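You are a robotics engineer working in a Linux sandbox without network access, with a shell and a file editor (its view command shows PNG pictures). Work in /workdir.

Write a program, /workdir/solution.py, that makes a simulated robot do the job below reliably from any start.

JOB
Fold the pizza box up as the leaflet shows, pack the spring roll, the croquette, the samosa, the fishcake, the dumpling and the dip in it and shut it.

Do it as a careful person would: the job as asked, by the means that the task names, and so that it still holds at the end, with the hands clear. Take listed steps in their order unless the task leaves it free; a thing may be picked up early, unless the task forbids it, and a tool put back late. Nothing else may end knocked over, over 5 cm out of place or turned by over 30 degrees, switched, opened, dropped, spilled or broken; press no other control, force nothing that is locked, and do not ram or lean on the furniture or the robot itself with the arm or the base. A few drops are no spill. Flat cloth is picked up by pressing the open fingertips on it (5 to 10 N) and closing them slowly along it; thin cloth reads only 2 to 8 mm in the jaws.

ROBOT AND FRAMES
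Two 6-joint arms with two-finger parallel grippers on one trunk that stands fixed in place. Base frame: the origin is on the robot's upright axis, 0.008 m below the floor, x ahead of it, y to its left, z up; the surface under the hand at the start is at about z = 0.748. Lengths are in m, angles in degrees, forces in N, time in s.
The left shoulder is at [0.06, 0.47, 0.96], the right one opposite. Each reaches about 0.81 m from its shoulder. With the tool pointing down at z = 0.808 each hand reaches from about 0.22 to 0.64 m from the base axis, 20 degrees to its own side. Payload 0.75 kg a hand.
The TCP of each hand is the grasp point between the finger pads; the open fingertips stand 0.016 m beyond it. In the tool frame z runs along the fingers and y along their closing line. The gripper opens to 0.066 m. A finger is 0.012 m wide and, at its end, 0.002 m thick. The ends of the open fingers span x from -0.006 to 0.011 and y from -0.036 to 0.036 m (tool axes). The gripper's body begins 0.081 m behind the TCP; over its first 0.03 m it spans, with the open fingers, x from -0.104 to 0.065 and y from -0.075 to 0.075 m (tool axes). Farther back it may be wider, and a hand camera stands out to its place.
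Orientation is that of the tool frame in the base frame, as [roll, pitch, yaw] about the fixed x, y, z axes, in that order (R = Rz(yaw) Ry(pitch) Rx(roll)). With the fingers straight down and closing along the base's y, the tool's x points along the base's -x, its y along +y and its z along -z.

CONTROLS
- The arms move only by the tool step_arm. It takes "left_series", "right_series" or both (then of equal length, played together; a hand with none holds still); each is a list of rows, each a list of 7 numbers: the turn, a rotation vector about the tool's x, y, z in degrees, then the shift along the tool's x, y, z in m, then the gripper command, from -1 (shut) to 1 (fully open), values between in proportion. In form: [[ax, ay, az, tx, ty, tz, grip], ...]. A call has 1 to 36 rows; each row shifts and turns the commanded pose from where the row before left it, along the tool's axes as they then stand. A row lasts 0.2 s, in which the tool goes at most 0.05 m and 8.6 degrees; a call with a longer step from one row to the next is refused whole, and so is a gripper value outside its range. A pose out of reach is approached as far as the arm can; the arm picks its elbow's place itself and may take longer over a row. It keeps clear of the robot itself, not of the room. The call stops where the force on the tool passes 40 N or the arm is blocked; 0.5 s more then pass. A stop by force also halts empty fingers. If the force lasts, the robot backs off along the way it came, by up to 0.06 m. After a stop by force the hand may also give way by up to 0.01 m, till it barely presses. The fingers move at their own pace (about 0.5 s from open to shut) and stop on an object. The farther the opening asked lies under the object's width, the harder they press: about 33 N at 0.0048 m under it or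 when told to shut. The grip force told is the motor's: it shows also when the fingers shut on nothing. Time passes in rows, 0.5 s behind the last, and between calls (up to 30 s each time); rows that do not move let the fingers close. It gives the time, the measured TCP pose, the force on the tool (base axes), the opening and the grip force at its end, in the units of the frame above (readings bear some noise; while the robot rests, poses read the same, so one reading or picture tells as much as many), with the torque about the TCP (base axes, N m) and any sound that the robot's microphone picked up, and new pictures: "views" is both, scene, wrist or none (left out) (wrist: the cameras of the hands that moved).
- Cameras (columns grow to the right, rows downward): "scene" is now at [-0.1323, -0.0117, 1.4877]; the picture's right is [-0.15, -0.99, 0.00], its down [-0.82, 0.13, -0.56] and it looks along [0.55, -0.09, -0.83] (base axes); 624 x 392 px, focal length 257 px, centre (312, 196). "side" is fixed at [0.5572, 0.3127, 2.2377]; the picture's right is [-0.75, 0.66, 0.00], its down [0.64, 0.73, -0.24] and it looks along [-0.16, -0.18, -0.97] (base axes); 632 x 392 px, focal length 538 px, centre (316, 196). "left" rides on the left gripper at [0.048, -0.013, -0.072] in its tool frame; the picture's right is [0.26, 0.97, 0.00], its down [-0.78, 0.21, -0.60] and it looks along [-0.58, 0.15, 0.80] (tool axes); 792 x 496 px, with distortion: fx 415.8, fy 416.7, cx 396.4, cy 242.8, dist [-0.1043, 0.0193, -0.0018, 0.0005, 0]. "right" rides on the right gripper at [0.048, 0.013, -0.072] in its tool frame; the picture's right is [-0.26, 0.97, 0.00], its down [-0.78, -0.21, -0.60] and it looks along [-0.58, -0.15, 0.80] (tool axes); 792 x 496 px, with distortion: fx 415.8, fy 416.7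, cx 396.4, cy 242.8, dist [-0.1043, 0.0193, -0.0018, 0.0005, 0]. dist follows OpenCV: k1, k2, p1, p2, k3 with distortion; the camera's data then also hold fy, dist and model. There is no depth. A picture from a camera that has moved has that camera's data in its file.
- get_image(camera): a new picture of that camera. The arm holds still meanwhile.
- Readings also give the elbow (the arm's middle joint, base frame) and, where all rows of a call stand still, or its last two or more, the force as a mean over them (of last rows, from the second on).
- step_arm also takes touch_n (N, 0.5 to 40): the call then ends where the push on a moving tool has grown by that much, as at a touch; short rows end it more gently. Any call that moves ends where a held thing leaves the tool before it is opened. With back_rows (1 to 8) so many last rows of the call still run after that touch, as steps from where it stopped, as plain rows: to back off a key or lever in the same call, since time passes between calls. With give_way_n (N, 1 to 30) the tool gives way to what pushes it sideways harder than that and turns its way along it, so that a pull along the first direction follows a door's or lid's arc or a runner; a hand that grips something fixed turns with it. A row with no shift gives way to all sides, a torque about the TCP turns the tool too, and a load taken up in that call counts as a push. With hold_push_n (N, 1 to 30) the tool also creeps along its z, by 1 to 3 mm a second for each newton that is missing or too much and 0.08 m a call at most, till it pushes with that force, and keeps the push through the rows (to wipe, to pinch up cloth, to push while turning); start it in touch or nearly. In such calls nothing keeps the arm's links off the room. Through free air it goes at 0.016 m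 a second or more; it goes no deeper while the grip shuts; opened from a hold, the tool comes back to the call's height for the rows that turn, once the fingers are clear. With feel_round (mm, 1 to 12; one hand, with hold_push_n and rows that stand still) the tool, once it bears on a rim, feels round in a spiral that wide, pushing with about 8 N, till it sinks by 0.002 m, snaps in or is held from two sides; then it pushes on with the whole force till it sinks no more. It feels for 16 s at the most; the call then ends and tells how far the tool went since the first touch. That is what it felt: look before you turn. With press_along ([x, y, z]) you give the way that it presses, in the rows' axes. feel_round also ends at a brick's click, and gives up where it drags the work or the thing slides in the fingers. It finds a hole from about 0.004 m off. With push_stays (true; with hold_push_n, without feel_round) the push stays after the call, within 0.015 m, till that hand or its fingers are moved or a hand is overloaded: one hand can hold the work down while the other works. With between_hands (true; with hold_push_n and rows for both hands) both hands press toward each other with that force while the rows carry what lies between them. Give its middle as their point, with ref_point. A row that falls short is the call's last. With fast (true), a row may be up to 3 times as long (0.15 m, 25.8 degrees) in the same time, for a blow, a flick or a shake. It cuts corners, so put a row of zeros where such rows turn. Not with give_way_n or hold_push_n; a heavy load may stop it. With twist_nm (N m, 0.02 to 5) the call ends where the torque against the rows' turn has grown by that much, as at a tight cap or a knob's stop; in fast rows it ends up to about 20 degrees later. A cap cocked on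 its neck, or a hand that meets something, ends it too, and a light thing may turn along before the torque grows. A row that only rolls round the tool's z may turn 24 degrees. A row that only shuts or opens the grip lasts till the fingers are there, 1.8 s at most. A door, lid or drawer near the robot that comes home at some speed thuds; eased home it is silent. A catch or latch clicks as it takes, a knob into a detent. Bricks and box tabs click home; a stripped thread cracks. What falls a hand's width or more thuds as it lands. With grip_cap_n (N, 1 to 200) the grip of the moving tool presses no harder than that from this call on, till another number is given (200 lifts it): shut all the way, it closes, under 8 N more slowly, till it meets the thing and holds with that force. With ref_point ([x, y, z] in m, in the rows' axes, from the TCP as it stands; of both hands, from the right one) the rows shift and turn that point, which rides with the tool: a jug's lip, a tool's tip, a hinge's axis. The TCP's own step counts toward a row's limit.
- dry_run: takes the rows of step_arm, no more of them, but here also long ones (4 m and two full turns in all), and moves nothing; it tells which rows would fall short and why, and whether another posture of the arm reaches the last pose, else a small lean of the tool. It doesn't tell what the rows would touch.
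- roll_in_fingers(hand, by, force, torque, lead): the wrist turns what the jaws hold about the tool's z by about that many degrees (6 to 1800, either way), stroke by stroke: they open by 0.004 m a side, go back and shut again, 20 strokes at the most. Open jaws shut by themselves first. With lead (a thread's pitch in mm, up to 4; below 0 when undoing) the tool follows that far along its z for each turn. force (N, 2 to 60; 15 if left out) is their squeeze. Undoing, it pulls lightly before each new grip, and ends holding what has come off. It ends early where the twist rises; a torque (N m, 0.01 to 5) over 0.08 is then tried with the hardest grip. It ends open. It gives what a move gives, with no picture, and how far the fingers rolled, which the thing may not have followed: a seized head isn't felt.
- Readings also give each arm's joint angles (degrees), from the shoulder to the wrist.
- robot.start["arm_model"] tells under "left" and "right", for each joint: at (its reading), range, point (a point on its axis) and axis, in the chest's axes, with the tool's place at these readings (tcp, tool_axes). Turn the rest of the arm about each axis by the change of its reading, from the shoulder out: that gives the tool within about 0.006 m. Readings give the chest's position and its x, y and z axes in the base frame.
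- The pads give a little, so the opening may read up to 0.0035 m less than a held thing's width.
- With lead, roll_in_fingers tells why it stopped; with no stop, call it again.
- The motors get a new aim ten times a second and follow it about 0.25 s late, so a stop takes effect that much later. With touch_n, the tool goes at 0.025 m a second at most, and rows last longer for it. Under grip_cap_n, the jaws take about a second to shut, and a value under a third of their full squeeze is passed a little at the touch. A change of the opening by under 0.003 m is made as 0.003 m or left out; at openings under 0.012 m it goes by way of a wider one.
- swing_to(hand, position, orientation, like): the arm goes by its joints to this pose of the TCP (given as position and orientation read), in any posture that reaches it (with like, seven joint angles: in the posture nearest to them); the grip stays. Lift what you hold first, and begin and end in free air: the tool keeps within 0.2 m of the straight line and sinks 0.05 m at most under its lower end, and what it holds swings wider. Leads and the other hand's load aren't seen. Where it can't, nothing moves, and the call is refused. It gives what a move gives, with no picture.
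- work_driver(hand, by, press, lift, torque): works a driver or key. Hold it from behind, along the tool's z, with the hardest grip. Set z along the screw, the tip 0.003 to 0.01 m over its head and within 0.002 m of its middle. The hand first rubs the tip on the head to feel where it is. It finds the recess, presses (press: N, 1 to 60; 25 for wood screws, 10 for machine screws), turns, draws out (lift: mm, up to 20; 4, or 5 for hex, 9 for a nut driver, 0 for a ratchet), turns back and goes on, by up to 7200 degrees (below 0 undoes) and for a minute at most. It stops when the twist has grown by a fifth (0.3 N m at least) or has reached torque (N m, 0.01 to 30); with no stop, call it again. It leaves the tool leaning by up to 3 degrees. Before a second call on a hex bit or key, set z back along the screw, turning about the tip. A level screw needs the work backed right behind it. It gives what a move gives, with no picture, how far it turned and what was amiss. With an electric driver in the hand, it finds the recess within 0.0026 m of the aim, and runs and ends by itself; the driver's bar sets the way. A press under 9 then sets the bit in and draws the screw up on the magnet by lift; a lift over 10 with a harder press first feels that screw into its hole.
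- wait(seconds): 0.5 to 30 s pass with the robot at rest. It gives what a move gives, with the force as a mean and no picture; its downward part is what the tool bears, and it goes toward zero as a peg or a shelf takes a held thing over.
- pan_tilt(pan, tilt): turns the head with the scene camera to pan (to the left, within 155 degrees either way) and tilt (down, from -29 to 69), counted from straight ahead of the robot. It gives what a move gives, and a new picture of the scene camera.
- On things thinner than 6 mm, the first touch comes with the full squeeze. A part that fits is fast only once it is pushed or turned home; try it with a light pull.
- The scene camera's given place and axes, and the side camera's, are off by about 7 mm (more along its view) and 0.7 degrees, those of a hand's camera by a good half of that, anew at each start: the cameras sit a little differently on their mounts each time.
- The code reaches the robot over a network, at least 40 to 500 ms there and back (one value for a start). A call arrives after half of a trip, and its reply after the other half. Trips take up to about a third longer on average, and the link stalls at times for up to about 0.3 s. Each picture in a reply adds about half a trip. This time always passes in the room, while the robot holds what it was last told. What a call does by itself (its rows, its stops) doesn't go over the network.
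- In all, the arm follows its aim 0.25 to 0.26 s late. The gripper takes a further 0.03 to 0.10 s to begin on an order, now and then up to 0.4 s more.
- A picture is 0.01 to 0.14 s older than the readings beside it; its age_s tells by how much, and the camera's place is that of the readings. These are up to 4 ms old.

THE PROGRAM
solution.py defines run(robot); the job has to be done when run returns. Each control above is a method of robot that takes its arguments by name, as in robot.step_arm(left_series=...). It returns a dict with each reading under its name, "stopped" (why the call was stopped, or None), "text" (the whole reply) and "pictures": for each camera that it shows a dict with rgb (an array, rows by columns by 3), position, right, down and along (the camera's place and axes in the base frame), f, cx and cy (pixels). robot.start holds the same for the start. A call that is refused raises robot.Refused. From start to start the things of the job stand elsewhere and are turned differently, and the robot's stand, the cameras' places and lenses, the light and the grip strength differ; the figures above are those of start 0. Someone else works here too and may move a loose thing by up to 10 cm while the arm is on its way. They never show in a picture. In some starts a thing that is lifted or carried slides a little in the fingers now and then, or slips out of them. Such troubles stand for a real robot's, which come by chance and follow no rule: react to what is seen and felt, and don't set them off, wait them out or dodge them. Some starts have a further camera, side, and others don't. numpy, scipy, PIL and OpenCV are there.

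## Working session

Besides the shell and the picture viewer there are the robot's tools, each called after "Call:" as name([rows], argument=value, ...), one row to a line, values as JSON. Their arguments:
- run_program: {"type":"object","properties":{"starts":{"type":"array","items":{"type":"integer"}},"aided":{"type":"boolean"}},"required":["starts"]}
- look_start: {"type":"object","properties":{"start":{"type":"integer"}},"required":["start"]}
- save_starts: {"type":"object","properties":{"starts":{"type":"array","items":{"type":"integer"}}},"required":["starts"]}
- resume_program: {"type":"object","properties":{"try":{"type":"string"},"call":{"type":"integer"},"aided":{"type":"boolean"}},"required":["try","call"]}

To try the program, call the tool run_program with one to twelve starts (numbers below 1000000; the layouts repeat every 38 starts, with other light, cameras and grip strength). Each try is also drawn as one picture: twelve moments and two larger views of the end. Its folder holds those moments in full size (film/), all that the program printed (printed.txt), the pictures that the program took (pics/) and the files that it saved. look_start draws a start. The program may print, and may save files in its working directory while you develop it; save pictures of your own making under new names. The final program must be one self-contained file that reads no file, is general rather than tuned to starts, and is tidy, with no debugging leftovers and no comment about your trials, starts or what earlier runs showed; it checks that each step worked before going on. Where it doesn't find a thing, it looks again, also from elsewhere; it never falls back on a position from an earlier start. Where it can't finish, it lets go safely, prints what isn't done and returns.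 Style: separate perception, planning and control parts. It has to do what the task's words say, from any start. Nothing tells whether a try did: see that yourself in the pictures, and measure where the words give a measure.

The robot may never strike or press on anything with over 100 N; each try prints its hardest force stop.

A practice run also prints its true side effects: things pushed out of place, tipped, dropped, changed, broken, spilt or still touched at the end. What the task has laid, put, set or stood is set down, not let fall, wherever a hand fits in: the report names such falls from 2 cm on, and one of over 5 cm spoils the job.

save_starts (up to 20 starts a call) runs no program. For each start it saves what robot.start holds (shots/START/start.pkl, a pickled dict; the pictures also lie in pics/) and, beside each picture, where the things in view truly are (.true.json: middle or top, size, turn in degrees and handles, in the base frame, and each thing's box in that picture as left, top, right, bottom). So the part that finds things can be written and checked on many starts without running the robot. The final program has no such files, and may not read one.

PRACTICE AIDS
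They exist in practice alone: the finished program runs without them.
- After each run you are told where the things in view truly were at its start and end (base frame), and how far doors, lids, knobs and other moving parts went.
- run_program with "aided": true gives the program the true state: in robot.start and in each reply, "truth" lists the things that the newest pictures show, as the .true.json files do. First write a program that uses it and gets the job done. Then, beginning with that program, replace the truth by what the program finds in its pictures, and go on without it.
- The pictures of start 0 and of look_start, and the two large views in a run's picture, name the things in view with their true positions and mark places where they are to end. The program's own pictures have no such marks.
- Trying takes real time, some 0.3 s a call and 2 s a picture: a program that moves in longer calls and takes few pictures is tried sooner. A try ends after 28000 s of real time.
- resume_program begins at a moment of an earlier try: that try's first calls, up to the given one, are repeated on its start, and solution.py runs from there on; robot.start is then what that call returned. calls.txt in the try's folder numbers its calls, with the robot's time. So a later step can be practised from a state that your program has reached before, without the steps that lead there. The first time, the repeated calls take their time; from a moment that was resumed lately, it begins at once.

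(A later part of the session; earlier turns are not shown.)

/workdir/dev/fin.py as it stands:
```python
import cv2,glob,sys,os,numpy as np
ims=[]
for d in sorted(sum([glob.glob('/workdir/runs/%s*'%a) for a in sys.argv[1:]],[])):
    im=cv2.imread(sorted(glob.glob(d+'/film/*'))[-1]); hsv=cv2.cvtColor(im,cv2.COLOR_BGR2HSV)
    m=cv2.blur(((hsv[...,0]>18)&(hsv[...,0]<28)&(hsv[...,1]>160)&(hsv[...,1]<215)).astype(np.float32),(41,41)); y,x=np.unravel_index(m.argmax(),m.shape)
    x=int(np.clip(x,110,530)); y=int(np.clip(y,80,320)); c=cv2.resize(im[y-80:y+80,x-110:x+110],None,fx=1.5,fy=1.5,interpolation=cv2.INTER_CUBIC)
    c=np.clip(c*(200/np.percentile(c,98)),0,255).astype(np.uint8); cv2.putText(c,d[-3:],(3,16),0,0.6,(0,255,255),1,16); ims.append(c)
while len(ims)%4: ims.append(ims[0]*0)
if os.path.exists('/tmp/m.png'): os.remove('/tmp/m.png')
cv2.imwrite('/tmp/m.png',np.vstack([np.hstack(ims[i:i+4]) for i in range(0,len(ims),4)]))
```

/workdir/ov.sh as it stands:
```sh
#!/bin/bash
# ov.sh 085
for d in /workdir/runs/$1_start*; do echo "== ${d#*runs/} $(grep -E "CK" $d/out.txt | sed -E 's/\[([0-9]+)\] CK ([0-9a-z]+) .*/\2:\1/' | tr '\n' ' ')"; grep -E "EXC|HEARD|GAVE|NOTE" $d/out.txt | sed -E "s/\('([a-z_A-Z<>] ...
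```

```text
Trying to fold the sides up: the left arm was stopped in row 5 (left hand): the force on the tool passed its limit at 40 N (the readings are from after the stop); the commanded pose is now the measured one

start 271: the program ran to its end; ended at 4928 s after 1677 calls; force stops 0; side effects: snack board was pushed out of place; picture: runs/108_start271/film.png
truly, at the start (base frame, m): pizza box middle [0.636, 0.309, 0.748], turned -58.0 degrees; spring roll middle [0.495, 0.017, 0.769], turned 174.0 degrees; pizza box inside top [0.638, 0.31, 0.75], turned -58.0 degrees; croquette middle [0.444, -0.043, 0.769], turned 165.0 degrees; samosa middle [0.526, -0.072, 0.767], turned -180.0 degrees; fishcake middle [0.425, -0.121, 0.766], turned 170.0 degrees; dumpling middle [0.506, -0.151, 0.77], turned 162.0 degrees; dip middle [0.455, -0.213, 0.772], turned -175.0 degrees; pizza box inner wall middle [0.476, 0.208, 0.748], turned to 0.0 degrees (shut 90.0, open 0.0); chopping board middle [0.475, -0.099, 0.752], turned 170.0 degrees; pizza box wall top middle [0.5, 0.223, 0.748], turned to -0.0 degrees (shut 90.0, open 0.0); pizza box front wall middle [0.524, 0.239, 0.748], turned to -0.0 degrees (shut 90.0, open 0.0); pizza box left front ear middle [0.456, 0.346, 0.748], turned to -0.0 degrees (shut 90.0, open 0.0); pizza box right front ear middle [0.592, 0.131, 0.748], turned to -0.0 degrees (shut 90.0, open 0.0); pizza box left side middle [0.568, 0.417, 0.748], turned to 0.0 degrees (shut 90.0, open 0.0)
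truly, at the end (base frame, m): pizza box middle [0.326, 0.028, 0.748], turned -8.0 degrees; spring roll middle [0.572, -0.021, 0.769], turned 174.0 degrees; pizza box inside top [0.326, 0.029, 0.75], turned -8.0 degrees; croquette middle [0.522, -0.082, 0.769], turned 165.0 degrees; samosa middle [0.603, -0.111, 0.767], turned 180.0 degrees; fishcake middle [0.501, -0.159, 0.766], turned 169.0 degrees; dumpling middle [0.583, -0.189, 0.77], turned 162.0 degrees; dip middle [0.53, -0.251, 0.772], turned -176.0 degrees; pizza box lid flap middle [0.379, 0.406, 0.748], turned to -0.0 degrees (shut 90.0, open 0.0); pizza box left lid wing middle [0.246, 0.304, 0.748], turned to -0.0 degrees (shut 90.0, open 0.0); pizza box lid middle [0.362, 0.284, 0.748], turned to 0.0 degrees (shut 90.0, open 0.0); pizza box right lid wing middle [0.479, 0.272, 0.748], turned to 0.3 degrees (shut 90.0, open 0.0); pizza box left back ear middle [0.264, 0.14, 0.777], turned to 91.8 degrees (shut 90.0, open 0.0); pizza box wall top middle [0.306, -0.109, 0.792], turned to 34.3 degrees (shut 90.0, open 0.0); pizza box back wall middle [0.344, 0.159, 0.748], turned to -0.0 degrees (shut 90.0, open 0.0); pizza box inner wall middle [0.31, -0.086, 0.804], turned to 72.3 degrees (shut 90.0, open 0.0)
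truly, parts that move: pizza box inner wall turns from 90 (shut) to 0 (open) degrees: 0 at the start, 0 to 121.8 on the way, 72.3 at the end; pizza box wall top turns from 90 (shut) to 0 (open) degrees: -0 at the start, -0.1 to 61.8 on the way, 34.3 at the end; pizza box front wall turns from 90 (shut) to 0 (open) degrees: -0 at the start, -2.5 to 91.3 on the way, 52.3 at the end; pizza box left front ear turns from 90 (shut) to 0 (open) degrees: -0 at the start, -5.7 to 158.2 on the way, 88.3 at the end; pizza box right front ear turns from 90 (shut) to 0 (open) degrees: -0 at the start, -7.7 to 158.7 on the way, 88.4 at the end; pizza box left side turns from 90 (shut) to 0 (open) degrees: 0 at the start, -0.7 to 138.2 on the way, 82.6 at the end; pizza box left back ear turns from 90 (shut) to 0 (open) degrees: 0 at the start, -5.6 to 156.1 on the way, 91.8 at the end; pizza box back wall turns from 90 (shut) to 0 (open) degrees: -0 at the start, -3.3 to 0.7 on the way, -0 at the end
Trying to roll the front wall over: the fingers do not get down beside the front wall
Trying to roll the front wall over: the box was not seen clearly
Trying to roll the front wall over: the box was not seen clearly
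Trying to roll the front wall over: the box was not seen clearly
Trying to roll the front wall over: the box was not seen clearly
Trying to roll the front wall over: the box was not seen clearly
Trying to roll the front wall over: a pose is out of the left arm's reach
Trying to roll the front wall over: the tabs of the front wall do not click in
Trying to roll the front wall over: the tabs of the front wall do not click in

start 96: the program ran to its end; ended at 2189 s after 1158 calls; force stops 1, the hardest at 40 N; side effects: none; picture: runs/108_start96/film.png
truly, at the start (base frame, m): pizza box middle [0.405, 0.352, 0.749], turned -13.0 degrees; spring roll middle [0.378, 0.019, 0.77], turned -137.0 degrees; pizza box inside top [0.405, 0.353, 0.751], turned -13.0 degrees; croquette middle [0.39, -0.059, 0.771], turned -146.0 degrees; samosa middle [0.466, -0.015, 0.768], turned -131.0 degrees; fishcake middle [0.437, -0.124, 0.767], turned -141.0 degrees; dumpling middle [0.512, -0.081, 0.771], turned -149.0 degrees; dip middle [0.526, -0.161, 0.773], turned -126.0 degrees; chopping board middle [0.453, -0.072, 0.753], turned -141.0 degrees; pizza box inner wall middle [0.363, 0.167, 0.749], turned to 0.0 degrees (shut 90.0, open 0.0); pizza box wall top middle [0.369, 0.194, 0.749], turned to -0.0 degrees (shut 90.0, open 0.0); pizza box front wall middle [0.376, 0.223, 0.749], turned to -0.0 degrees (shut 90.0, open 0.0); pizza box left front ear middle [0.252, 0.25, 0.749], turned to -0.0 degrees (shut 90.0, open 0.0); pizza box right front ear middle [0.5, 0.195, 0.749], turned to -0.0 degrees (shut 90.0, open 0.0); pizza box left side middle [0.28, 0.379, 0.749], turned to 0.0 degrees (shut 90.0, open 0.0); pizza box right side middle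 [0.529, 0.324, 0.749], turned to 0.0 degrees (shut 90.0, open 0.0)
truly, at the end (base frame, m): pizza box middle [0.317, 0.19, 0.749], turned -9.0 degrees; spring roll middle [0.274, 0.236, 0.763], turned -99.0 degrees; pizza box inside top [0.317, 0.192, 0.751], turned -9.0 degrees; croquette middle [0.368, 0.209, 0.764], turned -98.0 degrees; samosa middle [0.326, 0.238, 0.761], turned 81.0 degrees; fishcake middle [0.313, 0.185, 0.76], turned -117.0 degrees; dumpling middle [0.347, 0.135, 0.764], turned -157.0 degrees; dip middle [0.275, 0.153, 0.766], turned -134.0 degrees; pizza box left back ear middle [0.261, 0.303, 0.775], turned to 90.5 degrees (shut 90.0, open 0.0); pizza box back wall middle [0.334, 0.296, 0.775], turned to 87.7 degrees (shut 90.0, open 0.0); pizza box right back ear middle [0.405, 0.281, 0.775], turned to 89.9 degrees (shut 90.0, open 0.0); pizza box lid middle [0.318, 0.197, 0.799], turned to 93.1 degrees (shut 90.0, open 0.0); pizza box left lid wing middle [0.222, 0.209, 0.779], turned to 92.0 degrees (shut 90.0, open 0.0); pizza box left side middle [0.216, 0.206, 0.775], turned to 89.6 degrees (shut 90.0, open 0.0); pizza box right lid wing middle [0.412, 0.179, 0.779], turned to 93.0 degrees (shut 90.0, open 0.0); pizza box right side middle [0.417, 0.174, 0.775], turned to 89.9 degrees (shut 90.0, open 0.0)
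truly, parts that move: pizza box inner wall turns from 90 (shut) to 0 (open) degrees: 0 at the start, -0.1 to 105.2 on the way, 91.4 at the end; pizza box wall top turns from 90 (shut) to 0 (open) degrees: -0 at the start, -0 to 97.3 on the way, 87.8 at the end; pizza box front wall turns from 90 (shut) to 0 (open) degrees: -0 at the start, -2.1 to 91.4 on the way, 89.4 at the end; pizza box left front ear turns from 90 (shut) to 0 (open) degrees: -0 at the start, -5.1 to 156.6 on the way, 89.6 at the end; pizza box right front ear turns from 90 (shut) to 0 (open) degrees: -0 at the start, -14.5 to 157.8 on the way, 89.6 at the end; pizza box left side turns from 90 (shut) to 0 (open) degrees: 0 at the start, 0 to 137.9 on the way, 89.6 at the end; pizza box right side turns from 90 (shut) to 0 (open) degrees: 0 at the start, 0 to 142.1 on the way, 89.9 at the end; pizza box back wall turns from 90 (shut) to 0 (open) degrees: -0 at the start, -2.6 to 90.6 on the way, 87.7 at the end
Trying to fold the sides up: the left arm was stopped in row 6 (left hand): the force on the tool passed its limit at 40 N (the readings are from after the stop); the commanded pose is now the measured one

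start 433: the program ran to its end; ended at 1806 s after 921 calls; force stops 0; side effects: none; picture: runs/108_start433/film.png
truly, at the start (base frame, m): pizza box middle [0.345, 0.194, 0.751], turned 20.0 degrees; spring roll middle [0.356, -0.215, 0.771], turned -91.0 degrees; pizza box inside top [0.345, 0.195, 0.752], turned 20.0 degrees; croquette middle [0.42, -0.261, 0.772], turned -100.0 degrees; samosa middle [0.442, -0.177, 0.77], turned -85.0 degrees; fishcake middle [0.499, -0.274, 0.768], turned -95.0 degrees; dumpling middle [0.522, -0.19, 0.772], turned -103.0 degrees; dip middle [0.588, -0.237, 0.775], turned -80.0 degrees; pizza box front wall middle [0.391, 0.069, 0.751], turned to -0.0 degrees (shut 90.0, open 0.0); pizza box wall top middle [0.401, 0.042, 0.751], turned to -0.0 degrees (shut 90.0, open 0.0); pizza box inner wall middle [0.411, 0.016, 0.751], turned to 0.0 degrees (shut 90.0, open 0.0); pizza box left front ear middle [0.272, 0.025, 0.751], turned to -0.0 degrees (shut 90.0, open 0.0); chopping board middle [0.473, -0.226, 0.754], turned -95.0 degrees; pizza box left side middle [0.226, 0.149, 0.751], turned to 0.0 degrees (shut 90.0, open 0.0); pizza box right front ear middle [0.51, 0.113, 0.751], turned to -0.0 degrees (shut 90.0, open 0.0); pizza box right side middle [0.464, 0.238, 0.751], turned to 0.0 degrees (shut 90.0, open 0.0)
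truly, at the end (base frame, m): pizza box middle [0.328, 0.072, 0.751], turned -8.0 degrees; spring roll middle [0.282, 0.111, 0.764], turned -93.0 degrees; pizza box inside top [0.329, 0.074, 0.752], turned -8.0 degrees; croquette middle [0.378, 0.08, 0.765], turned 82.0 degrees; samosa middle [0.338, 0.132, 0.763], turned -36.0 degrees; fishcake middle [0.328, 0.069, 0.761], turned -103.0 degrees; pizza box left back ear middle [0.271, 0.184, 0.777], turned to 91.5 degrees (shut 90.0, open 0.0); pizza box back wall middle [0.344, 0.178, 0.777], turned to 89.5 degrees (shut 90.0, open 0.0); pizza box right back ear middle [0.416, 0.162, 0.777], turned to 91.7 degrees (shut 90.0, open 0.0); chopping board middle [0.473, -0.226, 0.754], turned -95.0 degrees; pizza box lid middle [0.329, 0.077, 0.799], turned to 92.4 degrees (shut 90.0, open 0.0); pizza box left lid wing middle [0.234, 0.089, 0.778], turned to 92.2 degrees (shut 90.0, open 0.0); pizza box left side middle [0.228, 0.087, 0.777], turned to 89.5 degrees (shut 90.0, open 0.0)
truly, parts that move: pizza box front wall turns from 90 (shut) to 0 (open) degrees: -0 at the start, -1.3 to 91.3 on the way, 89.4 at the end; pizza box wall top turns from 90 (shut) to 0 (open) degrees: -0 at the start, -0.1 to 98.3 on the way, 89.1 at the end; pizza box inner wall turns from 90 (shut) to 0 (open) degrees: 0 at the start, 0 to 108.8 on the way, 90.1 at the end; pizza box left front ear turns from 90 (shut) to 0 (open) degrees: -0 at the start, -2.4 to 157.1 on the way, 89.6 at the end; pizza box left side turns from 90 (shut) to 0 (open) degrees: 0 at the start, -0.1 to 136.5 on the way, 89.5 at the end; pizza box right front ear turns from 90 (shut) to 0 (open) degrees: -0 at the start, -7.3 to 158.7 on the way, 89.6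 at the end; pizza box right side turns from 90 (shut) to 0 (open) degrees: 0 at the start, -0.1 to 139.4 on the way, 89.5 at the end; pizza box back wall turns from 90 (shut) to 0 (open) degrees: -0 at the start, -1.3 to 90.6 on the way, 89.5 at the end

start 463: the program ran to its end; ended at 2106 s after 1089 calls; force stops 0; side effects: none; picture: runs/108_start463/film.png
truly, at the start (base frame, m): pizza box middle [0.337, 0.248, 0.735], turned -3.0 degrees; spring roll middle [0.348, -0.28, 0.756], turned -5.0 degrees; pizza box inside top [0.337, 0.249, 0.737], turned -3.0 degrees; croquette middle [0.398, -0.219, 0.757], turned -14.0 degrees; samosa middle [0.315, -0.192, 0.754], turned 1.0 degrees; fishcake middle [0.415, -0.141, 0.753], turned -9.0 degrees; dumpling middle [0.333, -0.113, 0.757], turned -17.0 degrees; dip middle [0.383, -0.05, 0.759], turned 6.0 degrees; pizza box front wall middle [0.33, 0.116, 0.735], turned to -0.0 degrees (shut 90.0, open 0.0); pizza box wall top middle [0.329, 0.087, 0.735], turned to -0.0 degrees (shut 90.0, open 0.0); pizza box inner wall middle [0.327, 0.058, 0.735], turned to 0.0 degrees (shut 90.0, open 0.0); pizza box right front ear middle [0.457, 0.109, 0.735], turned to -0.0 degrees (shut 90.0, open 0.0); pizza box left front ear middle [0.203, 0.122, 0.735], turned to -0.0 degrees (shut 90.0, open 0.0); pizza box right side middle [0.464, 0.241, 0.735], turned to 0.0 degrees (shut 90.0, open 0.0); pizza box left side middle [0.21, 0.254, 0.735], turned to 0.0 degrees (shut 90.0, open 0.0); chopping board middle [0.366, -0.164, 0.739], turned -9.0 degrees
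truly, at the end (base frame, m): pizza box middle [0.317, 0.18, 0.735], turned -8.0 degrees; spring roll middle [0.272, 0.223, 0.749], turned 83.0 degrees; croquette middle [0.372, 0.194, 0.75], turned -98.0 degrees; samosa middle [0.33, 0.236, 0.747], turned -11.0 degrees; fishcake middle [0.318, 0.176, 0.746], turned -17.0 degrees; dumpling middle [0.349, 0.128, 0.75], turned -84.0 degrees; dip middle [0.273, 0.141, 0.752], turned -2.0 degrees; pizza box left back ear middle [0.259, 0.293, 0.761], turned to 89.5 degrees (shut 90.0, open 0.0); pizza box back wall middle [0.332, 0.287, 0.761], turned to 88.4 degrees (shut 90.0, open 0.0); pizza box right back ear middle [0.404, 0.272, 0.761], turned to 89.5 degrees (shut 90.0, open 0.0); pizza box lid middle [0.318, 0.187, 0.783], turned to 93.4 degrees (shut 90.0, open 0.0); pizza box left lid wing middle [0.222, 0.198, 0.763], turned to 93.1 degrees (shut 90.0, open 0.0); pizza box left side middle [0.216, 0.195, 0.761], turned to 90.0 degrees (shut 90.0, open 0.0); pizza box right lid wing middle [0.412, 0.17, 0.763], turned to 92.1 degrees (shut 90.0, open 0.0); pizza box right side middle [0.417, 0.166, 0.761], turned to 89.5 degrees (shut 90.0, open 0.0); chopping board middle [0.366, -0.164, 0.739], turned -9.0 degrees
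truly, parts that move: pizza box front wall turns from 90 (shut) to 0 (open) degrees: -0 at the start, -0.9 to 91.3 on the way, 89.4 at the end; pizza box wall top turns from 90 (shut) to 0 (open) degrees: -0 at the start, -0.1 to 97.8 on the way, 87.9 at the end; pizza box inner wall turns from 90 (shut) to 0 (open) degrees: 0 at the start, 0 to 106.7 on the way, 91.3 at the end; pizza box right front ear turns from 90 (shut) to 0 (open) degrees: -0 at the start, -13.9 to 158.2 on the way, 89.6 at the end; pizza box left front ear turns from 90 (shut) to 0 (open) degrees: -0 at the start, -6.4 to 157.7 on the way, 89.6 at the end; pizza box right side turns from 90 (shut) to 0 (open) degrees: 0 at the start, 0 to 141.6 on the way, 89.5 at the end; pizza box left side turns from 90 (shut) to 0 (open) degrees: 0 at the start, -0.1 to 138.5 on the way, 90 at the end; pizza box back wall turns from 90 (shut) to 0 (open) degrees: -0 at the start, -1.3 to 90.6 on the way, 88.4 at the end

start 464: the program ran to its end; ended at 1968 s after 953 calls; force stops 0; side effects: none; picture: runs/108_start464/film.png
truly, at the start (base frame, m): pizza box middle [0.416, 0.12, 0.735], turned -4.0 degrees; spring roll middle [0.392, -0.221, 0.755], turned -85.0 degrees; pizza box inside top [0.416, 0.122, 0.736], turned -4.0 degrees; croquette middle [0.461, -0.26, 0.756], turned -94.0 degrees; samosa middle [0.474, -0.174, 0.753], turned -79.0 degrees; fishcake middle [0.541, -0.264, 0.752], turned -89.0 degrees; dumpling middle [0.554, -0.179, 0.756], turned -97.0 degrees; dip middle [0.625, -0.218, 0.759], turned -74.0 degrees; pizza box left side middle [0.29, 0.13, 0.735], turned to 0.0 degrees (shut 90.0, open 0.0); pizza box left front ear middle [0.28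, -0.002, 0.735], turned to -0.0 degrees (shut 90.0, open 0.0); pizza box front wall middle [0.406, -0.012, 0.735], turned to -0.0 degrees (shut 90.0, open 0.0); pizza box wall top middle [0.404, -0.04, 0.735], turned to -0.0 degrees (shut 90.0, open 0.0); pizza box inner wall middle [0.402, -0.069, 0.735], turned to 0.0 degrees (shut 90.0, open 0.0); pizza box left back ear middle [0.3, 0.261, 0.735], turned to 0.0 degrees (shut 90.0, open 0.0); pizza box back wall middle [0.426, 0.252, 0.735], turned to -0.0 degrees (shut 90.0, open 0.0); pizza box right side middle [0.543, 0.111, 0.735], turned to 0.0 degrees (shut 90.0, open 0.0)
truly, at the end (base frame, m): pizza box middle [0.391, 0.036, 0.735], turned 17.0 degrees; spring roll middle [0.331, 0.052, 0.748], turned -73.0 degrees; croquette middle [0.438, 0.066, 0.749], turned 107.0 degrees; samosa middle [0.377, 0.096, 0.746], turned -131.0 degrees; fishcake middle [0.39, 0.035, 0.745], turned -103.0 degrees; dumpling middle [0.446, -0.003, 0.749], turned -111.0 degrees; dip middle [0.371, -0.021, 0.752], turned -29.0 degrees; pizza box back wall middle [0.361, 0.14, 0.76], turned to 87.8 degrees (shut 90.0, open 0.0); pizza box right back ear middle [0.432, 0.155, 0.76], turned to 91.9 degrees (shut 90.0, open 0.0); pizza box left back ear middle [0.292, 0.114, 0.76], turned to 92.0 degrees (shut 90.0, open 0.0); chopping board middle [0.51, -0.22, 0.738], turned -89.0 degrees
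truly, parts that move: pizza box left side turns from 90 (shut) to 0 (open) degrees: 0 at the start, 0 to 136.9 on the way, 89.7 at the end; pizza box left front ear turns from 90 (shut) to 0 (open) degrees: -0 at the start, -3.6 to 157.1 on the way, 89.6 at the end; pizza box front wall turns from 90 (shut) to 0 (open) degrees: -0 at the start, -10.6 to 91.3 on the way, 89.4 at the end; pizza box wall top turns from 90 (shut) to 0 (open) degrees: -0 at the start, -0.1 to 97.1 on the way, 88.9 at the end; pizza box inner wall turns from 90 (shut) to 0 (open) degrees: 0 at the start, 0 to 106.9 on the way, 90.3 at the end; pizza box left back ear turns from 90 (shut) to 0 (open) degrees: 0 at the start, -3.4 to 158 on the way, 92 at the end; pizza box back wall turns from 90 (shut) to 0 (open) degrees: -0 at the start, -2.6 to 90.6 on the way, 87.8 at the end; pizza box right side turns from 90 (shut) to 0 (open) degrees: 0 at the start, -0.1 to 139.8 on the way, 89.6 at the end

start 465: the program ran to its end; ended at 1939 s after 1027 calls; force stops 0; side effects: none; picture: runs/108_start465/film.png
truly, at the start (base frame, m): pizza box middle [0.309, 0.082, 0.739], turned 22.0 degrees; spring roll middle [0.504, -0.418, 0.759], turned 37.0 degrees; pizza box inside top [0.308, 0.084, 0.741], turned 22.0 degrees; croquette middle [0.501, -0.34, 0.76], turned 28.0 degrees; samosa middle [0.421, -0.374, 0.758], turned 43.0 degrees; fishcake middle [0.462, -0.27, 0.757], turned 33.0 degrees; dumpling middle [0.382, -0.303, 0.761], turned 25.0 degrees; dip middle [0.378, -0.223, 0.763], turned 48.0 degrees; pizza box left front ear middle [0.239, -0.088, 0.739], turned to -0.0 degrees (shut 90.0, open 0.0); pizza box front wall middle [0.357, -0.041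, 0.739], turned to -0.0 degrees (shut 90.0, open 0.0); pizza box wall top middle [0.368, -0.068, 0.739], turned to -0.0 degrees (shut 90.0, open 0.0); pizza box inner wall middle [0.378, -0.094, 0.739], turned to 0.0 degrees (shut 90.0, open 0.0); pizza box left side middle [0.19, 0.035, 0.739], turned to 0.0 degrees (shut 90.0, open 0.0); chopping board middle [0.44, -0.319, 0.743], turned 33.0 degrees; pizza box right front ear middle [0.476, 0.005, 0.739], turned to -0.0 degrees (shut 90.0, open 0.0); pizza box right side middle [0.427, 0.129, 0.739], turned to 0.0 degrees (shut 90.0, open 0.0)
truly, at the end (base frame, m): pizza box middle [0.341, 0.077, 0.739], turned -1.0 degrees; spring roll middle [0.291, 0.111, 0.752], turned 95.0 degrees; pizza box inside top [0.341, 0.078, 0.741], turned -1.0 degrees; croquette middle [0.394, 0.091, 0.753], turned 83.0 degrees; samosa middle [0.349, 0.141, 0.751], turned -35.0 degrees; fishcake middle [0.331, 0.072, 0.75], turned 32.0 degrees; dumpling middle [0.377, 0.031, 0.754], turned 19.0 degrees; dip middle [0.305, 0.027, 0.756], turned 46.0 degrees; chopping board middle [0.44, -0.319, 0.743], turned 33.0 degrees; pizza box back wall middle [0.344, 0.184, 0.765], turned to 87.9 degrees (shut 90.0, open 0.0); pizza box right back ear middle [0.417, 0.178, 0.765], turned to 89.5 degrees (shut 90.0, open 0.0); pizza box lid middle [0.342, 0.083, 0.788], turned to 93.2 degrees (shut 90.0, open 0.0)
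truly, parts that move: pizza box left front ear turns from 90 (shut) to 0 (open) degrees: -0 at the start, -5.8 to 159.2 on the way, 89.6 at the end; pizza box front wall turns from 90 (shut) to 0 (open) degrees: -0 at the start, -1.1 to 91.3 on the way, 89.4 at the end; pizza box wall top turns from 90 (shut) to 0 (open) degrees: -0 at the start, -0.1 to 97.5 on the way, 90.1 at the end; pizza box inner wall turns from 90 (shut) to 0 (open) degrees: 0 at the start, -0.1 to 107.5 on the way, 89.1 at the end; pizza box left side turns from 90 (shut) to 0 (open) degrees: 0 at the start, -0.1 to 138.3 on the way, 89.6 at the end; pizza box right front ear turns from 90 (shut) to 0 (open) degrees: -0 at the start, -8.2 to 158.7 on the way, 89.6 at the end; pizza box right side turns from 90 (shut) to 0 (open) degrees: 0 at the start, -0.1 to 139.8 on the way, 89.4 at the end; pizza box back wall turns from 90 (shut) to 0 (open) degrees: -0 at the start, -1.1 to 90.6 on the way, 87.9 at the end

start 466: the program ran to its end; ended at 2341 s after 1012 calls; force stops 0; side effects: none; picture: runs/108_start466/film.png
truly, at the start (base frame, m): pizza box middle [0.253, 0.247, 0.741], turned 2.0 degrees; spring roll middle [0.339, -0.047, 0.762], turned -157.0 degrees; pizza box inside top [0.253, 0.248, 0.743], turned 2.0 degrees; croquette middle [0.324, -0.124, 0.763], turned -166.0 degrees; samosa middle [0.41, -0.11, 0.76], turned -151.0 degrees; fishcake middle [0.345, -0.201, 0.759], turned -161.0 degrees; dumpling middle [0.43, -0.188, 0.763], turned -169.0 degrees; dip middle [0.415, -0.267, 0.765], turned -146.0 degrees; pizza box right front ear middle [0.384, 0.118, 0.741], turned to -0.0 degrees (shut 90.0, open 0.0); pizza box front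 wall middle [0.257, 0.114, 0.741], turned to -0.0 degrees (shut 90.0, open 0.0); pizza box wall top middle [0.258, 0.086, 0.741], turned to -0.0 degrees (shut 90.0, open 0.0); pizza box inner wall middle [0.259, 0.057, 0.741], turned to 0.0 degrees (shut 90.0, open 0.0); pizza box right side middle [0.38, 0.251, 0.741], turned to 0.0 degrees (shut 90.0, open 0.0); chopping board middle [0.378, -0.158, 0.745], turned -161.0 degrees; pizza box left front ear middle [0.13, 0.11, 0.741], turned to -0.0 degrees (shut 90.0, open 0.0); pizza box left side middle [0.126, 0.243, 0.741], turned to -0.0 degrees (shut 90.0, open 0.0)
truly, at the end (base frame, m): pizza box middle [0.363, 0.137, 0.741], turned 8.0 degrees; spring roll middle [0.307, 0.167, 0.755], turned 97.0 degrees; pizza box inside top [0.363, 0.139, 0.743], turned 8.0 degrees; croquette middle [0.412, 0.166, 0.756], turned -82.0 degrees; samosa middle [0.37, 0.191, 0.753], turned -84.0 degrees; fishcake middle [0.368, 0.136, 0.752], turned 175.0 degrees; dumpling middle [0.407, 0.091, 0.756], turned 168.0 degrees; dip middle [0.335, 0.087, 0.758], turned -140.0 degrees; pizza box back wall middle [0.349, 0.244, 0.767], turned to 87.9 degrees (shut 90.0, open 0.0); pizza box right back ear middle [0.422, 0.248, 0.767], turned to 92.8 degrees (shut 90.0, open 0.0); pizza box lid middle [0.363, 0.144, 0.793], turned to 91.7 degrees (shut 90.0, open 0.0); pizza box left lid wing middle [0.268, 0.127, 0.773], turned to 93.1 degrees (shut 90.0, open 0.0); pizza box left side middle [0.263, 0.123, 0.767], turned to 89.6 degrees (shut 90.0, open 0.0); chopping board middle [0.378, -0.158, 0.745], turned -161.0 degrees; pizza box right lid wing middle [0.459, 0.153, 0.773], turned to 91.5 degrees (shut 90.0, open 0.0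); pizza box right side middle [0.464, 0.151, 0.767], turned to 89.6 degrees (shut 90.0, open 0.0)
truly, parts that move: pizza box right front ear turns from 90 (shut) to 0 (open) degrees: -0 at the start, -10.8 to 157.3 on the way, 89.6 at the end; pizza box front wall turns from 90 (shut) to 0 (open) degrees: -0 at the start, -1.6 to 91.3 on the way, 89.4 at the end; pizza box wall top turns from 90 (shut) to 0 (open) degrees: -0 at the start, -0 to 98.3 on the way, 90 at the end; pizza box inner wall turns from 90 (shut) to 0 (open) degrees: 0 at the start, 0 to 106.9 on the way, 89.2 at the end; pizza box right side turns from 90 (shut) to 0 (open) degrees: 0 at the start, 0 to 140.3 on the way, 89.6 at the end; pizza box left front ear turns from 90 (shut) to 0 (open) degrees: -0 at the start, -5.3 to 157.9 on the way, 89.6 at the end; pizza box left side turns from 90 (shut) to 0 (open) degrees: -0 at the start, -0 to 138 on the way, 89.6 at the end; pizza box right back ear turns from 90 (shut) to 0 (open) degrees: 0 at the start, -9.5 to 157.9 on the way, 92.8 at the end

start 467: the program ran to its end; ended at 1914 s after 915 calls; force stops 0; side effects: none; picture: runs/108_start467/film.png
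truly, at the start (base frame, m): pizza box middle [0.423, 0.169, 0.749], turned -16.0 degrees; spring roll middle [0.334, -0.267, 0.77], turned -78.0 degrees; pizza box inside top [0.423, 0.171, 0.751], turned -16.0 degrees; croquette middle [0.407, -0.297, 0.771], turned -87.0 degrees; samosa middle [0.41, -0.21, 0.768], turned -72.0 degrees; fishcake middle [0.487, -0.292, 0.767], turned -82.0 degrees; dumpling middle [0.491, -0.206, 0.771], turned -90.0 degrees; dip middle [0.565, -0.236, 0.773], turned -67.0 degrees; pizza box front wall middle [0.386, 0.042, 0.749], turned to -0.0 degrees (shut 90.0, open 0.0); pizza box wall top middle [0.378, 0.014, 0.749], turned to -0.0 degrees (shut 90.0, open 0.0); pizza box inner wall middle [0.37, -0.013, 0.749], turned to 0.0 degrees (shut 90.0, open 0.0); pizza box left front ear middle [0.264, 0.077, 0.749], turned to -0.0 degrees (shut 90.0, open 0.0); pizza box left side middle [0.301, 0.205, 0.749], turned to 0.0 degrees (shut 90.0, open 0.0); chopping board middle [0.451, -0.251, 0.753], turned -82.0 degrees; pizza box right front ear middle [0.508, 0.006, 0.749], turned to -0.0 degrees (shut 90.0, open 0.0); pizza box right side middle [0.545, 0.133, 0.749], turned to 0.0 degrees (shut 90.0, open 0.0)
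truly, at the end (base frame, m): pizza box middle [0.368, 0.058, 0.749], turned -9.0 degrees; spring roll middle [0.322, 0.098, 0.763], turned -94.0 degrees; pizza box inside top [0.368, 0.059, 0.751], turned -9.0 degrees; croquette middle [0.421, 0.071, 0.764], turned -103.0 degrees; samosa middle [0.379, 0.119, 0.761], turned -35.0 degrees; fishcake middle [0.362, 0.057, 0.76], turned -91.0 degrees; dumpling middle [0.397, 0.003, 0.764], turned -100.0 degrees; dip middle [0.327, 0.02, 0.766], turned -77.0 degrees; pizza box left back ear middle [0.313, 0.172, 0.775], turned to 89.5 degrees (shut 90.0, open 0.0); chopping board middle [0.451, -0.251, 0.753], turned -82.0 degrees; pizza box back wall middle [0.385, 0.164, 0.775], turned to 88.0 degrees (shut 90.0, open 0.0); pizza box right back ear middle [0.457, 0.148, 0.775], turned to 89.5 degrees (shut 90.0, open 0.0); pizza box left lid wing middle [0.274, 0.076, 0.779], turned to 92.6 degrees (shut 90.0, open 0.0)
truly, parts that move: pizza box front wall turns from 90 (shut) to 0 (open) degrees: -0 at the start, -2.9 to 91.3 on the way, 89.4 at the end; pizza box wall top turns from 90 (shut) to 0 (open) degrees: -0 at the start, -0.1 to 98.6 on the way, 90.1 at the end; pizza box inner wall turns from 90 (shut) to 0 (open) degrees: 0 at the start, -0.1 to 108.3 on the way, 89.1 at the end; pizza box left front ear turns from 90 (shut) to 0 (open) degrees: -0 at the start, -4.7 to 157.5 on the way, 89.6 at the end; pizza box left side turns from 90 (shut) to 0 (open) degrees: 0 at the start, -0.1 to 137.6 on the way, 89.3 at the end; pizza box right front ear turns from 90 (shut) to 0 (open) degrees: -0 at the start, -12.9 to 158.3 on the way, 89.6 at the end; pizza box right side turns from 90 (shut) to 0 (open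) degrees: 0 at the start, 0 to 141.3 on the way, 89.3 at the end; pizza box left back ear turns from 90 (shut) to 0 (open) degrees: 0 at the start, -4.9 to 159.2 on the way, 89.5 at the end

start 468: the program ran to its end; ended at 2243 s after 1098 calls; force stops 1, the hardest at 40 N; side effects: none; picture: runs/108_start468/film.png
truly, at the start (base frame, m): pizza box middle [0.414, 0.244, 0.736], turned 1.0 degrees; spring roll middle [0.326, -0.13, 0.757], turned -81.0 degrees; pizza box inside top [0.414, 0.245, 0.738], turned 1.0 degrees; croquette middle [0.397, -0.164, 0.758], turned -90.0 degrees; samosa middle [0.404, -0.077, 0.755], turned -75.0 degrees; fishcake middle [0.477, -0.162, 0.754], turned -85.0 degrees; dumpling middle [0.485, -0.076, 0.758], turned -93.0 degrees; dip middle [0.558, -0.11, 0.76], turned -70.0 degrees; chopping board middle [0.443, -0.119, 0.74], turned -85.0 degrees; pizza box left front ear middle [0.291, 0.108, 0.736], turned to -0.0 degrees (shut 90.0, open 0.0); pizza box inner wall middle [0.419, 0.054, 0.736], turned to 0.0 degrees (shut 90.0, open 0.0); pizza box front wall middle [0.417, 0.112, 0.736], turned to -0.0 degrees (shut 90.0, open 0.0); pizza box left side middle [0.287, 0.241, 0.736], turned to 0.0 degrees (shut 90.0, open 0.0); pizza box wall top middle [0.418, 0.083, 0.736], turned to -0.0 degrees (shut 90.0, open 0.0); pizza box right front ear middle [0.544, 0.114, 0.736], turned to -0.0 degrees (shut 90.0, open 0.0); pizza box left back ear middle [0.284, 0.372, 0.736], turned to 0.0 degrees (shut 90.0, open 0.0)
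truly, at the end (base frame, m): pizza box middle [0.383, 0.148, 0.736], turned 0.0 degrees; spring roll middle [0.327, 0.186, 0.75], turned 97.0 degrees; pizza box inside top [0.383, 0.149, 0.738], turned 0.0 degrees; croquette middle [0.432, 0.173, 0.751], turned -89.0 degrees; samosa middle [0.385, 0.208, 0.748], turned 31.0 degrees; fishcake middle [0.38, 0.141, 0.747], turned -54.0 degrees; dumpling middle [0.42, 0.109, 0.751], turned -123.0 degrees; dip middle [0.341, 0.097, 0.753], turned -71.0 degrees; pizza box left back ear middle [0.309, 0.251, 0.762], turned to 89.5 degrees (shut 90.0, open 0.0); pizza box back wall middle [0.382, 0.255, 0.762], turned to 87.7 degrees (shut 90.0, open 0.0); pizza box right back ear middle [0.456, 0.25, 0.762], turned to 91.1 degrees (shut 90.0, open 0.0); pizza box lid middle [0.383, 0.155, 0.786], turned to 93.0 degrees (shut 90.0, open 0.0); pizza box left lid wing middle [0.287, 0.151, 0.766], turned to 93.1 degrees (shut 90.0, open 0.0); pizza box left side middle [0.281, 0.147, 0.762], turned to 89.8 degrees (shut 90.0, open 0.0); pizza box right lid wing middle [0.478, 0.152, 0.766], turned to 93.2 degrees (shut 90.0, open 0.0); pizza box right side middle [0.484, 0.148, 0.762], turned to 89.5 degrees (shut 90.0, open 0.0)
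truly, parts that move: pizza box left front ear turns from 90 (shut) to 0 (open) degrees: -0 at the start, -4 to 158.5 on the way, 89.6 at the end; pizza box inner wall turns from 90 (shut) to 0 (open) degrees: 0 at the start, 0 to 109.2 on the way, 90 at the end; pizza box front wall turns from 90 (shut) to 0 (open) degrees: -0 at the start, -3.2 to 91.3 on the way, 89.4 at the end; pizza box left side turns from 90 (shut) to 0 (open) degrees: 0 at the start, -0.1 to 137.3 on the way, 89.8 at the end; pizza box wall top turns from 90 (shut) to 0 (open) degrees: -0 at the start, -0.1 to 98.5 on the way, 89.2 at the end; pizza box right front ear turns from 90 (shut) to 0 (open) degrees: -0 at the start, -11.2 to 158.5 on the way, 89.6 at the end; pizza box left back ear turns from 90 (shut) to 0 (open) degrees: 0 at the start, -4.3 to 158.9 on the way, 89.5 at the end; pizza box right side turns from 90 (shut) to 0 (open) degrees: 0 at the start, 0 to 140.6 on the way, 89.5 at the end
Trying to fold the sides up: the left arm was stopped in row 5 (left hand): the force on the tool passed its limit at 40 N (the readings are from after the stop); the commanded pose is now the measured one
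```

```bash
cd /workdir; rm -f /tmp/m.png; python dev/fin.py 108; ./ov.sh 108 | cut -c1-170 | grep -v HEARD
```

```text
== 108_start271 0:63 1:145 2:468 3:622 end:1677 
[677] EXC [fold_front, pinch_front, sink_to] Setback('the fingers do not get down beside the front wall')
[724] EXC [fold_front, get_ready, hover, look, track_box] Setback('the box was not seen clearly')
[774] EXC [fold_front, get_ready, hover, look, track_box] Setback('the box was not seen clearly')
[824] EXC [fold_front, get_ready, hover, look, track_box] Setback('the box was not seen clearly')
[865] EXC [fold_front, get_ready, move_box, lead_box, hover, look, track_box] Setback('the box was not seen clearly')
[952] EXC [fold_front, get_ready, hover, look, track_box] Setback('the box was not seen clearly')
[1032] EXC [fold_front, pinch_front, move] Setback("a pose is out of the left arm's reach")
[1360] EXC [fold_front, attempts] Setback('the tabs of the front wall do not click in')
== 108_start281 0:63 1:115 2:445 3:558 4:655 5:722 6:778 7:797 8:819 9:843 10:867 11:895 12:919 13:952 14:976 15:1034 16:1147 end:1147 
[1092] EXC [put_board_back, shove_board, settle, stay, follow] Setback('the right arm was  1 (right hand):  40 N 
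== 108_start433 0:65 1:65 2:384 3:501 4:584 5:634 6:668 7:686 8:707 9:735 10:762 11:786 12:809 13:835 14:863 15:921 16:921 end:921 
[567] NOTE left hand out of reach, approached as far as the arm can row 1 (row 1: the arm can't take that pose from this posture; short by 0.0 m and 3.0 degrees)
== 108_start463 0:65 1:65 2:442 3:566 4:654 5:726 6:761 7:778 8:801 9:853 10:903 11:958 12:980 13:1011 14:1035 15:1089 16:1089 end:1089 
== 108_start464 0:63 1:63 2:442 3:544 4:622 5:674 6:711 7:730 8:752 9:775 10:808 11:833 12:857 13:879 14:902 15:953 16:953 end:953 
[658] NOTE the left forearm leant on something, up to 11 N 
== 108_start465 0:64 1:64 2:470 3:606 4:684 5:737 6:773 7:792 8:815 9:844 10:873 11:897 12:923 13:945 14:969 15:1027 16:1027 end:1027 
[721] NOTE the left forearm leant on something, up to 5 N 
== 108_start466 0:65 1:65 2:422 3:570 4:644 5:711 6:746 7:767 8:787 9:814 10:840 11:865 12:890 13:934 14:959 15:1012 16:1012 end:1012 
== 108_start467 0:64 1:64 2:388 3:487 4:577 5:631 6:667 7:684 8:708 9:734 10:756 11:779 12:810 13:833 14:857 15:915 16:915 end:915 
[614] NOTE the left forearm leant on something, up to 6 N 
== 108_start468 0:65 1:65 2:457 3:580 4:672 5:741 6:794 7:811 8:833 9:861 10:908 11:935 12:988 13:1017 14:1042 15:1098 16:1098 end:1098 
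[326] EXC [fold_sides, pry_up, pry_once, lean_to, move, follow] Setback('the left arm was  5 (left hand):  40 N 
== 108_start81 0:63 1:164 2:539 3:698 4:777 5:828 6:868 7:889 8:913 9:965 10:993 11:1019 12:1046 13:1071 14:1100 15:1157 16:1329 end:1329 
[263] EXC [fold_sides, pry_up, pry_once, lean_to, move, follow] Setback('the left arm was  5 (left hand):  40 N 
== 108_start91 0:63 1:123 2:428 3:590 4:685 5:753 6:812 7:857 8:877 9:898 10:925 11:952 12:1001 13:1024 14:1050 15:1107 16:1302 end:1302 
[1140] EXC [put_board_back, shove_board, settle, stay, follow] Setback('the right arm was  1 (right hand):  40 N 
[1180] EXC [put_board_back, shove_board, move, follow] Setback('the right arm was  1 (right hand):  42 N 
[1211] EXC [put_board_back, shove_board, settle, stay, follow] Setback('the right arm was  1 (right hand):  40 N 
[1252] EXC [put_board_back, shove_board, move, follow] Setback('the right arm was  1 (right hand):  40 N 
== 108_start96 0:64 1:91 2:530 3:656 4:751 5:821 6:877 7:894 8:917 9:945 10:968 11:996 12:1047 13:1075 14:1101 15:1158 16:1158 end:1158 
[181] EXC [fold_sides, pry_up, pry_once, lean_to, move, follow] Setback('the left arm was  6 (left hand):  40 N 
```

View /tmp/m.png

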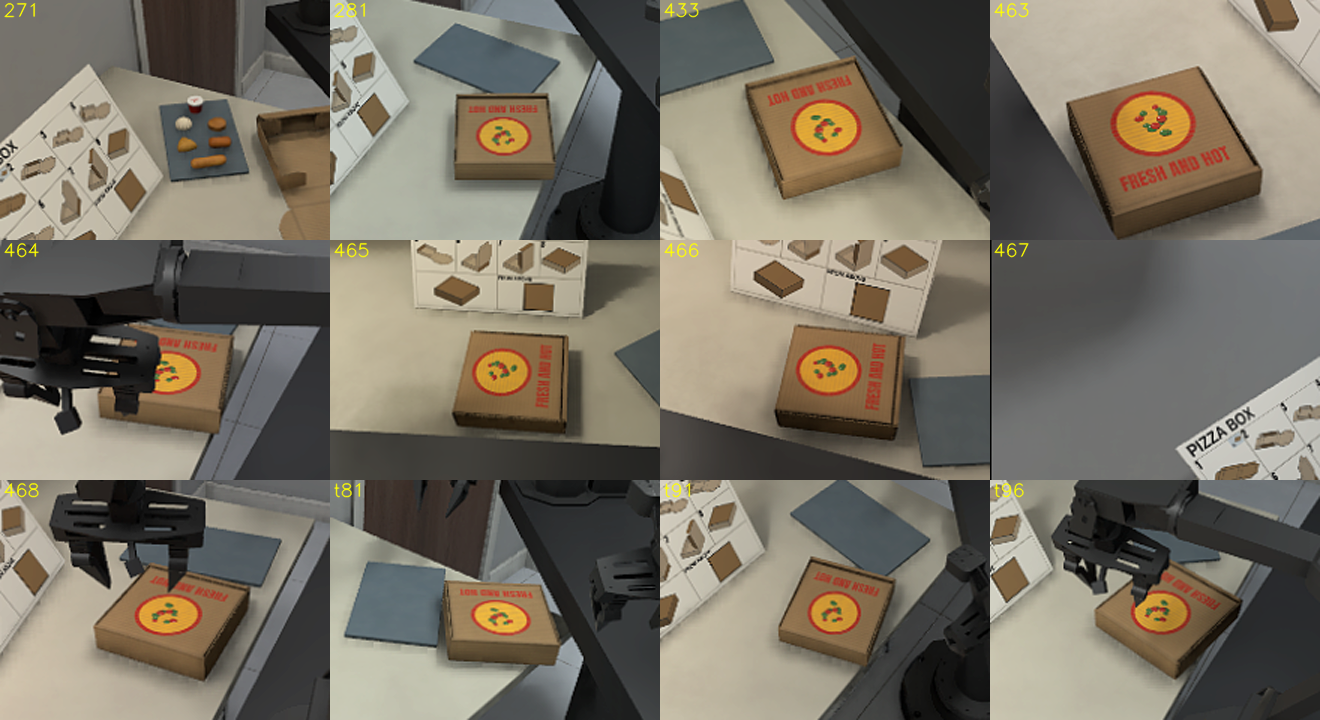

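```bash
cd /workdir; ls; ls src old | head -80; cat final.sh; grep -n ready runs/108_start271/out.txt | head
```

```text
__pycache__
calls.py
dev
final.sh
fr.sh
mk.sh
mont.py
old
out.sh
ov.sh
pics
runs
seg.sh
shots
solution.py
src
st.sh
start0
summ.py
old:
e1.py
e10.py
e11.py
e12.py
e13.py
e14.py
e15.py
e16.py
e17.py
e18.py
e19.py
e2.py
e20.py
e21.py
e22.py
e23.py
e24.py
e25.py
e26.py
e27.py
e28.py
e29.py
e3.py
e30.py
e31.py
e32.py
e33.py
e34.py
e35.py
e36.py
e4.py
e5.py
e6.py
e7.py
e8.py
e9.py
mk.sh
solution_final_105.py
src
src_079
src_081
src_085
src_086
src_088
src_090
src_095
src_100
src_101
src_102
src_103
src_104
src_104b
src_106
src_108
src_shove_wip

src:
a_geom.py
b_model.py
c_see.py
d_plan.py
d_zfood.py
d_zshove.py
e_arm.py
f_bench.py
g_fold.py
h_lid.py
i_food.py
j_shut.py
k_board.py
y_run.py
z_dev.py
#!/bin/bash
cd /workdir; cat src/[a-y]_*.py | grep -v "#DBG" > ${1:-solution.py}; python3 -m py_compile ${1:-solution.py}
python3 - ${1:-solution.py} <<'P'
import ast,re,sys
s=open(sys.argv[1]).read(); t=ast.parse(s); names=set()
for n in ast.walk(t):
    if isinstance(n,(ast.FunctionDef,ast.ClassDef)): names.add(n.name)
    elif isinstance(n,ast.Name) and isinstance(n.ctx,ast.Store): names.add(n.id)
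    elif isinstance(n,ast.alias): names.add(n.asname or n.name)
    elif isinstance(n,ast.arg): names.add(n.arg)
    elif isinstance(n,ast.Attribute) and isinstance(n.ctx,ast.Store): names.add(n.attr)
print('unused:',[n for n in sorted(names) if len(re.findall(r'\b%s\b'%n,s))<2])
for f in ast.walk(t):
    if isinstance(f,ast.FunctionDef):
        st={n.id for n in ast.walk(f) if isinstance(n,ast.Name) and isinstance(n.ctx,ast.Store)}|{a.arg for a in f.args.args}; ld={n.id for n in ast.walk(f) if isinstance(n,ast.Name) and isinstance(n.ctx,ast.Load)}
        if st-ld-{'_','self'}: print('unused local',f.name,st-ld-{'_','self'})
print(len(s.splitlines()),'lines; longest',max(map(len,s.splitlines())),'; debris',re.findall(r'dbg|snap\(|SCORES|truth|pickle|open\(',s))
P
15:[151] ready l[nfe,0,0,1] l[ns,0.1,9,1]
20:[183] ready l[ns,0.1,9,1]
24:[213] ready l[ns,0.07,0,-1]
27:[236] ready l[ns,0.07,0,-1]
35:[288] ready l[ns,-0.05,0,-1]
42:[327] ready l[fbe,0,0,-1] l[fs,0.1,9,1]
46:[353] ready l[fs,0.1,9,1]
50:[382] ready l[fs,0.07,0,1]
53:[403] ready l[fs,0.07,0,1]
56:[423] ready l[fs,0.07,0,1]
```

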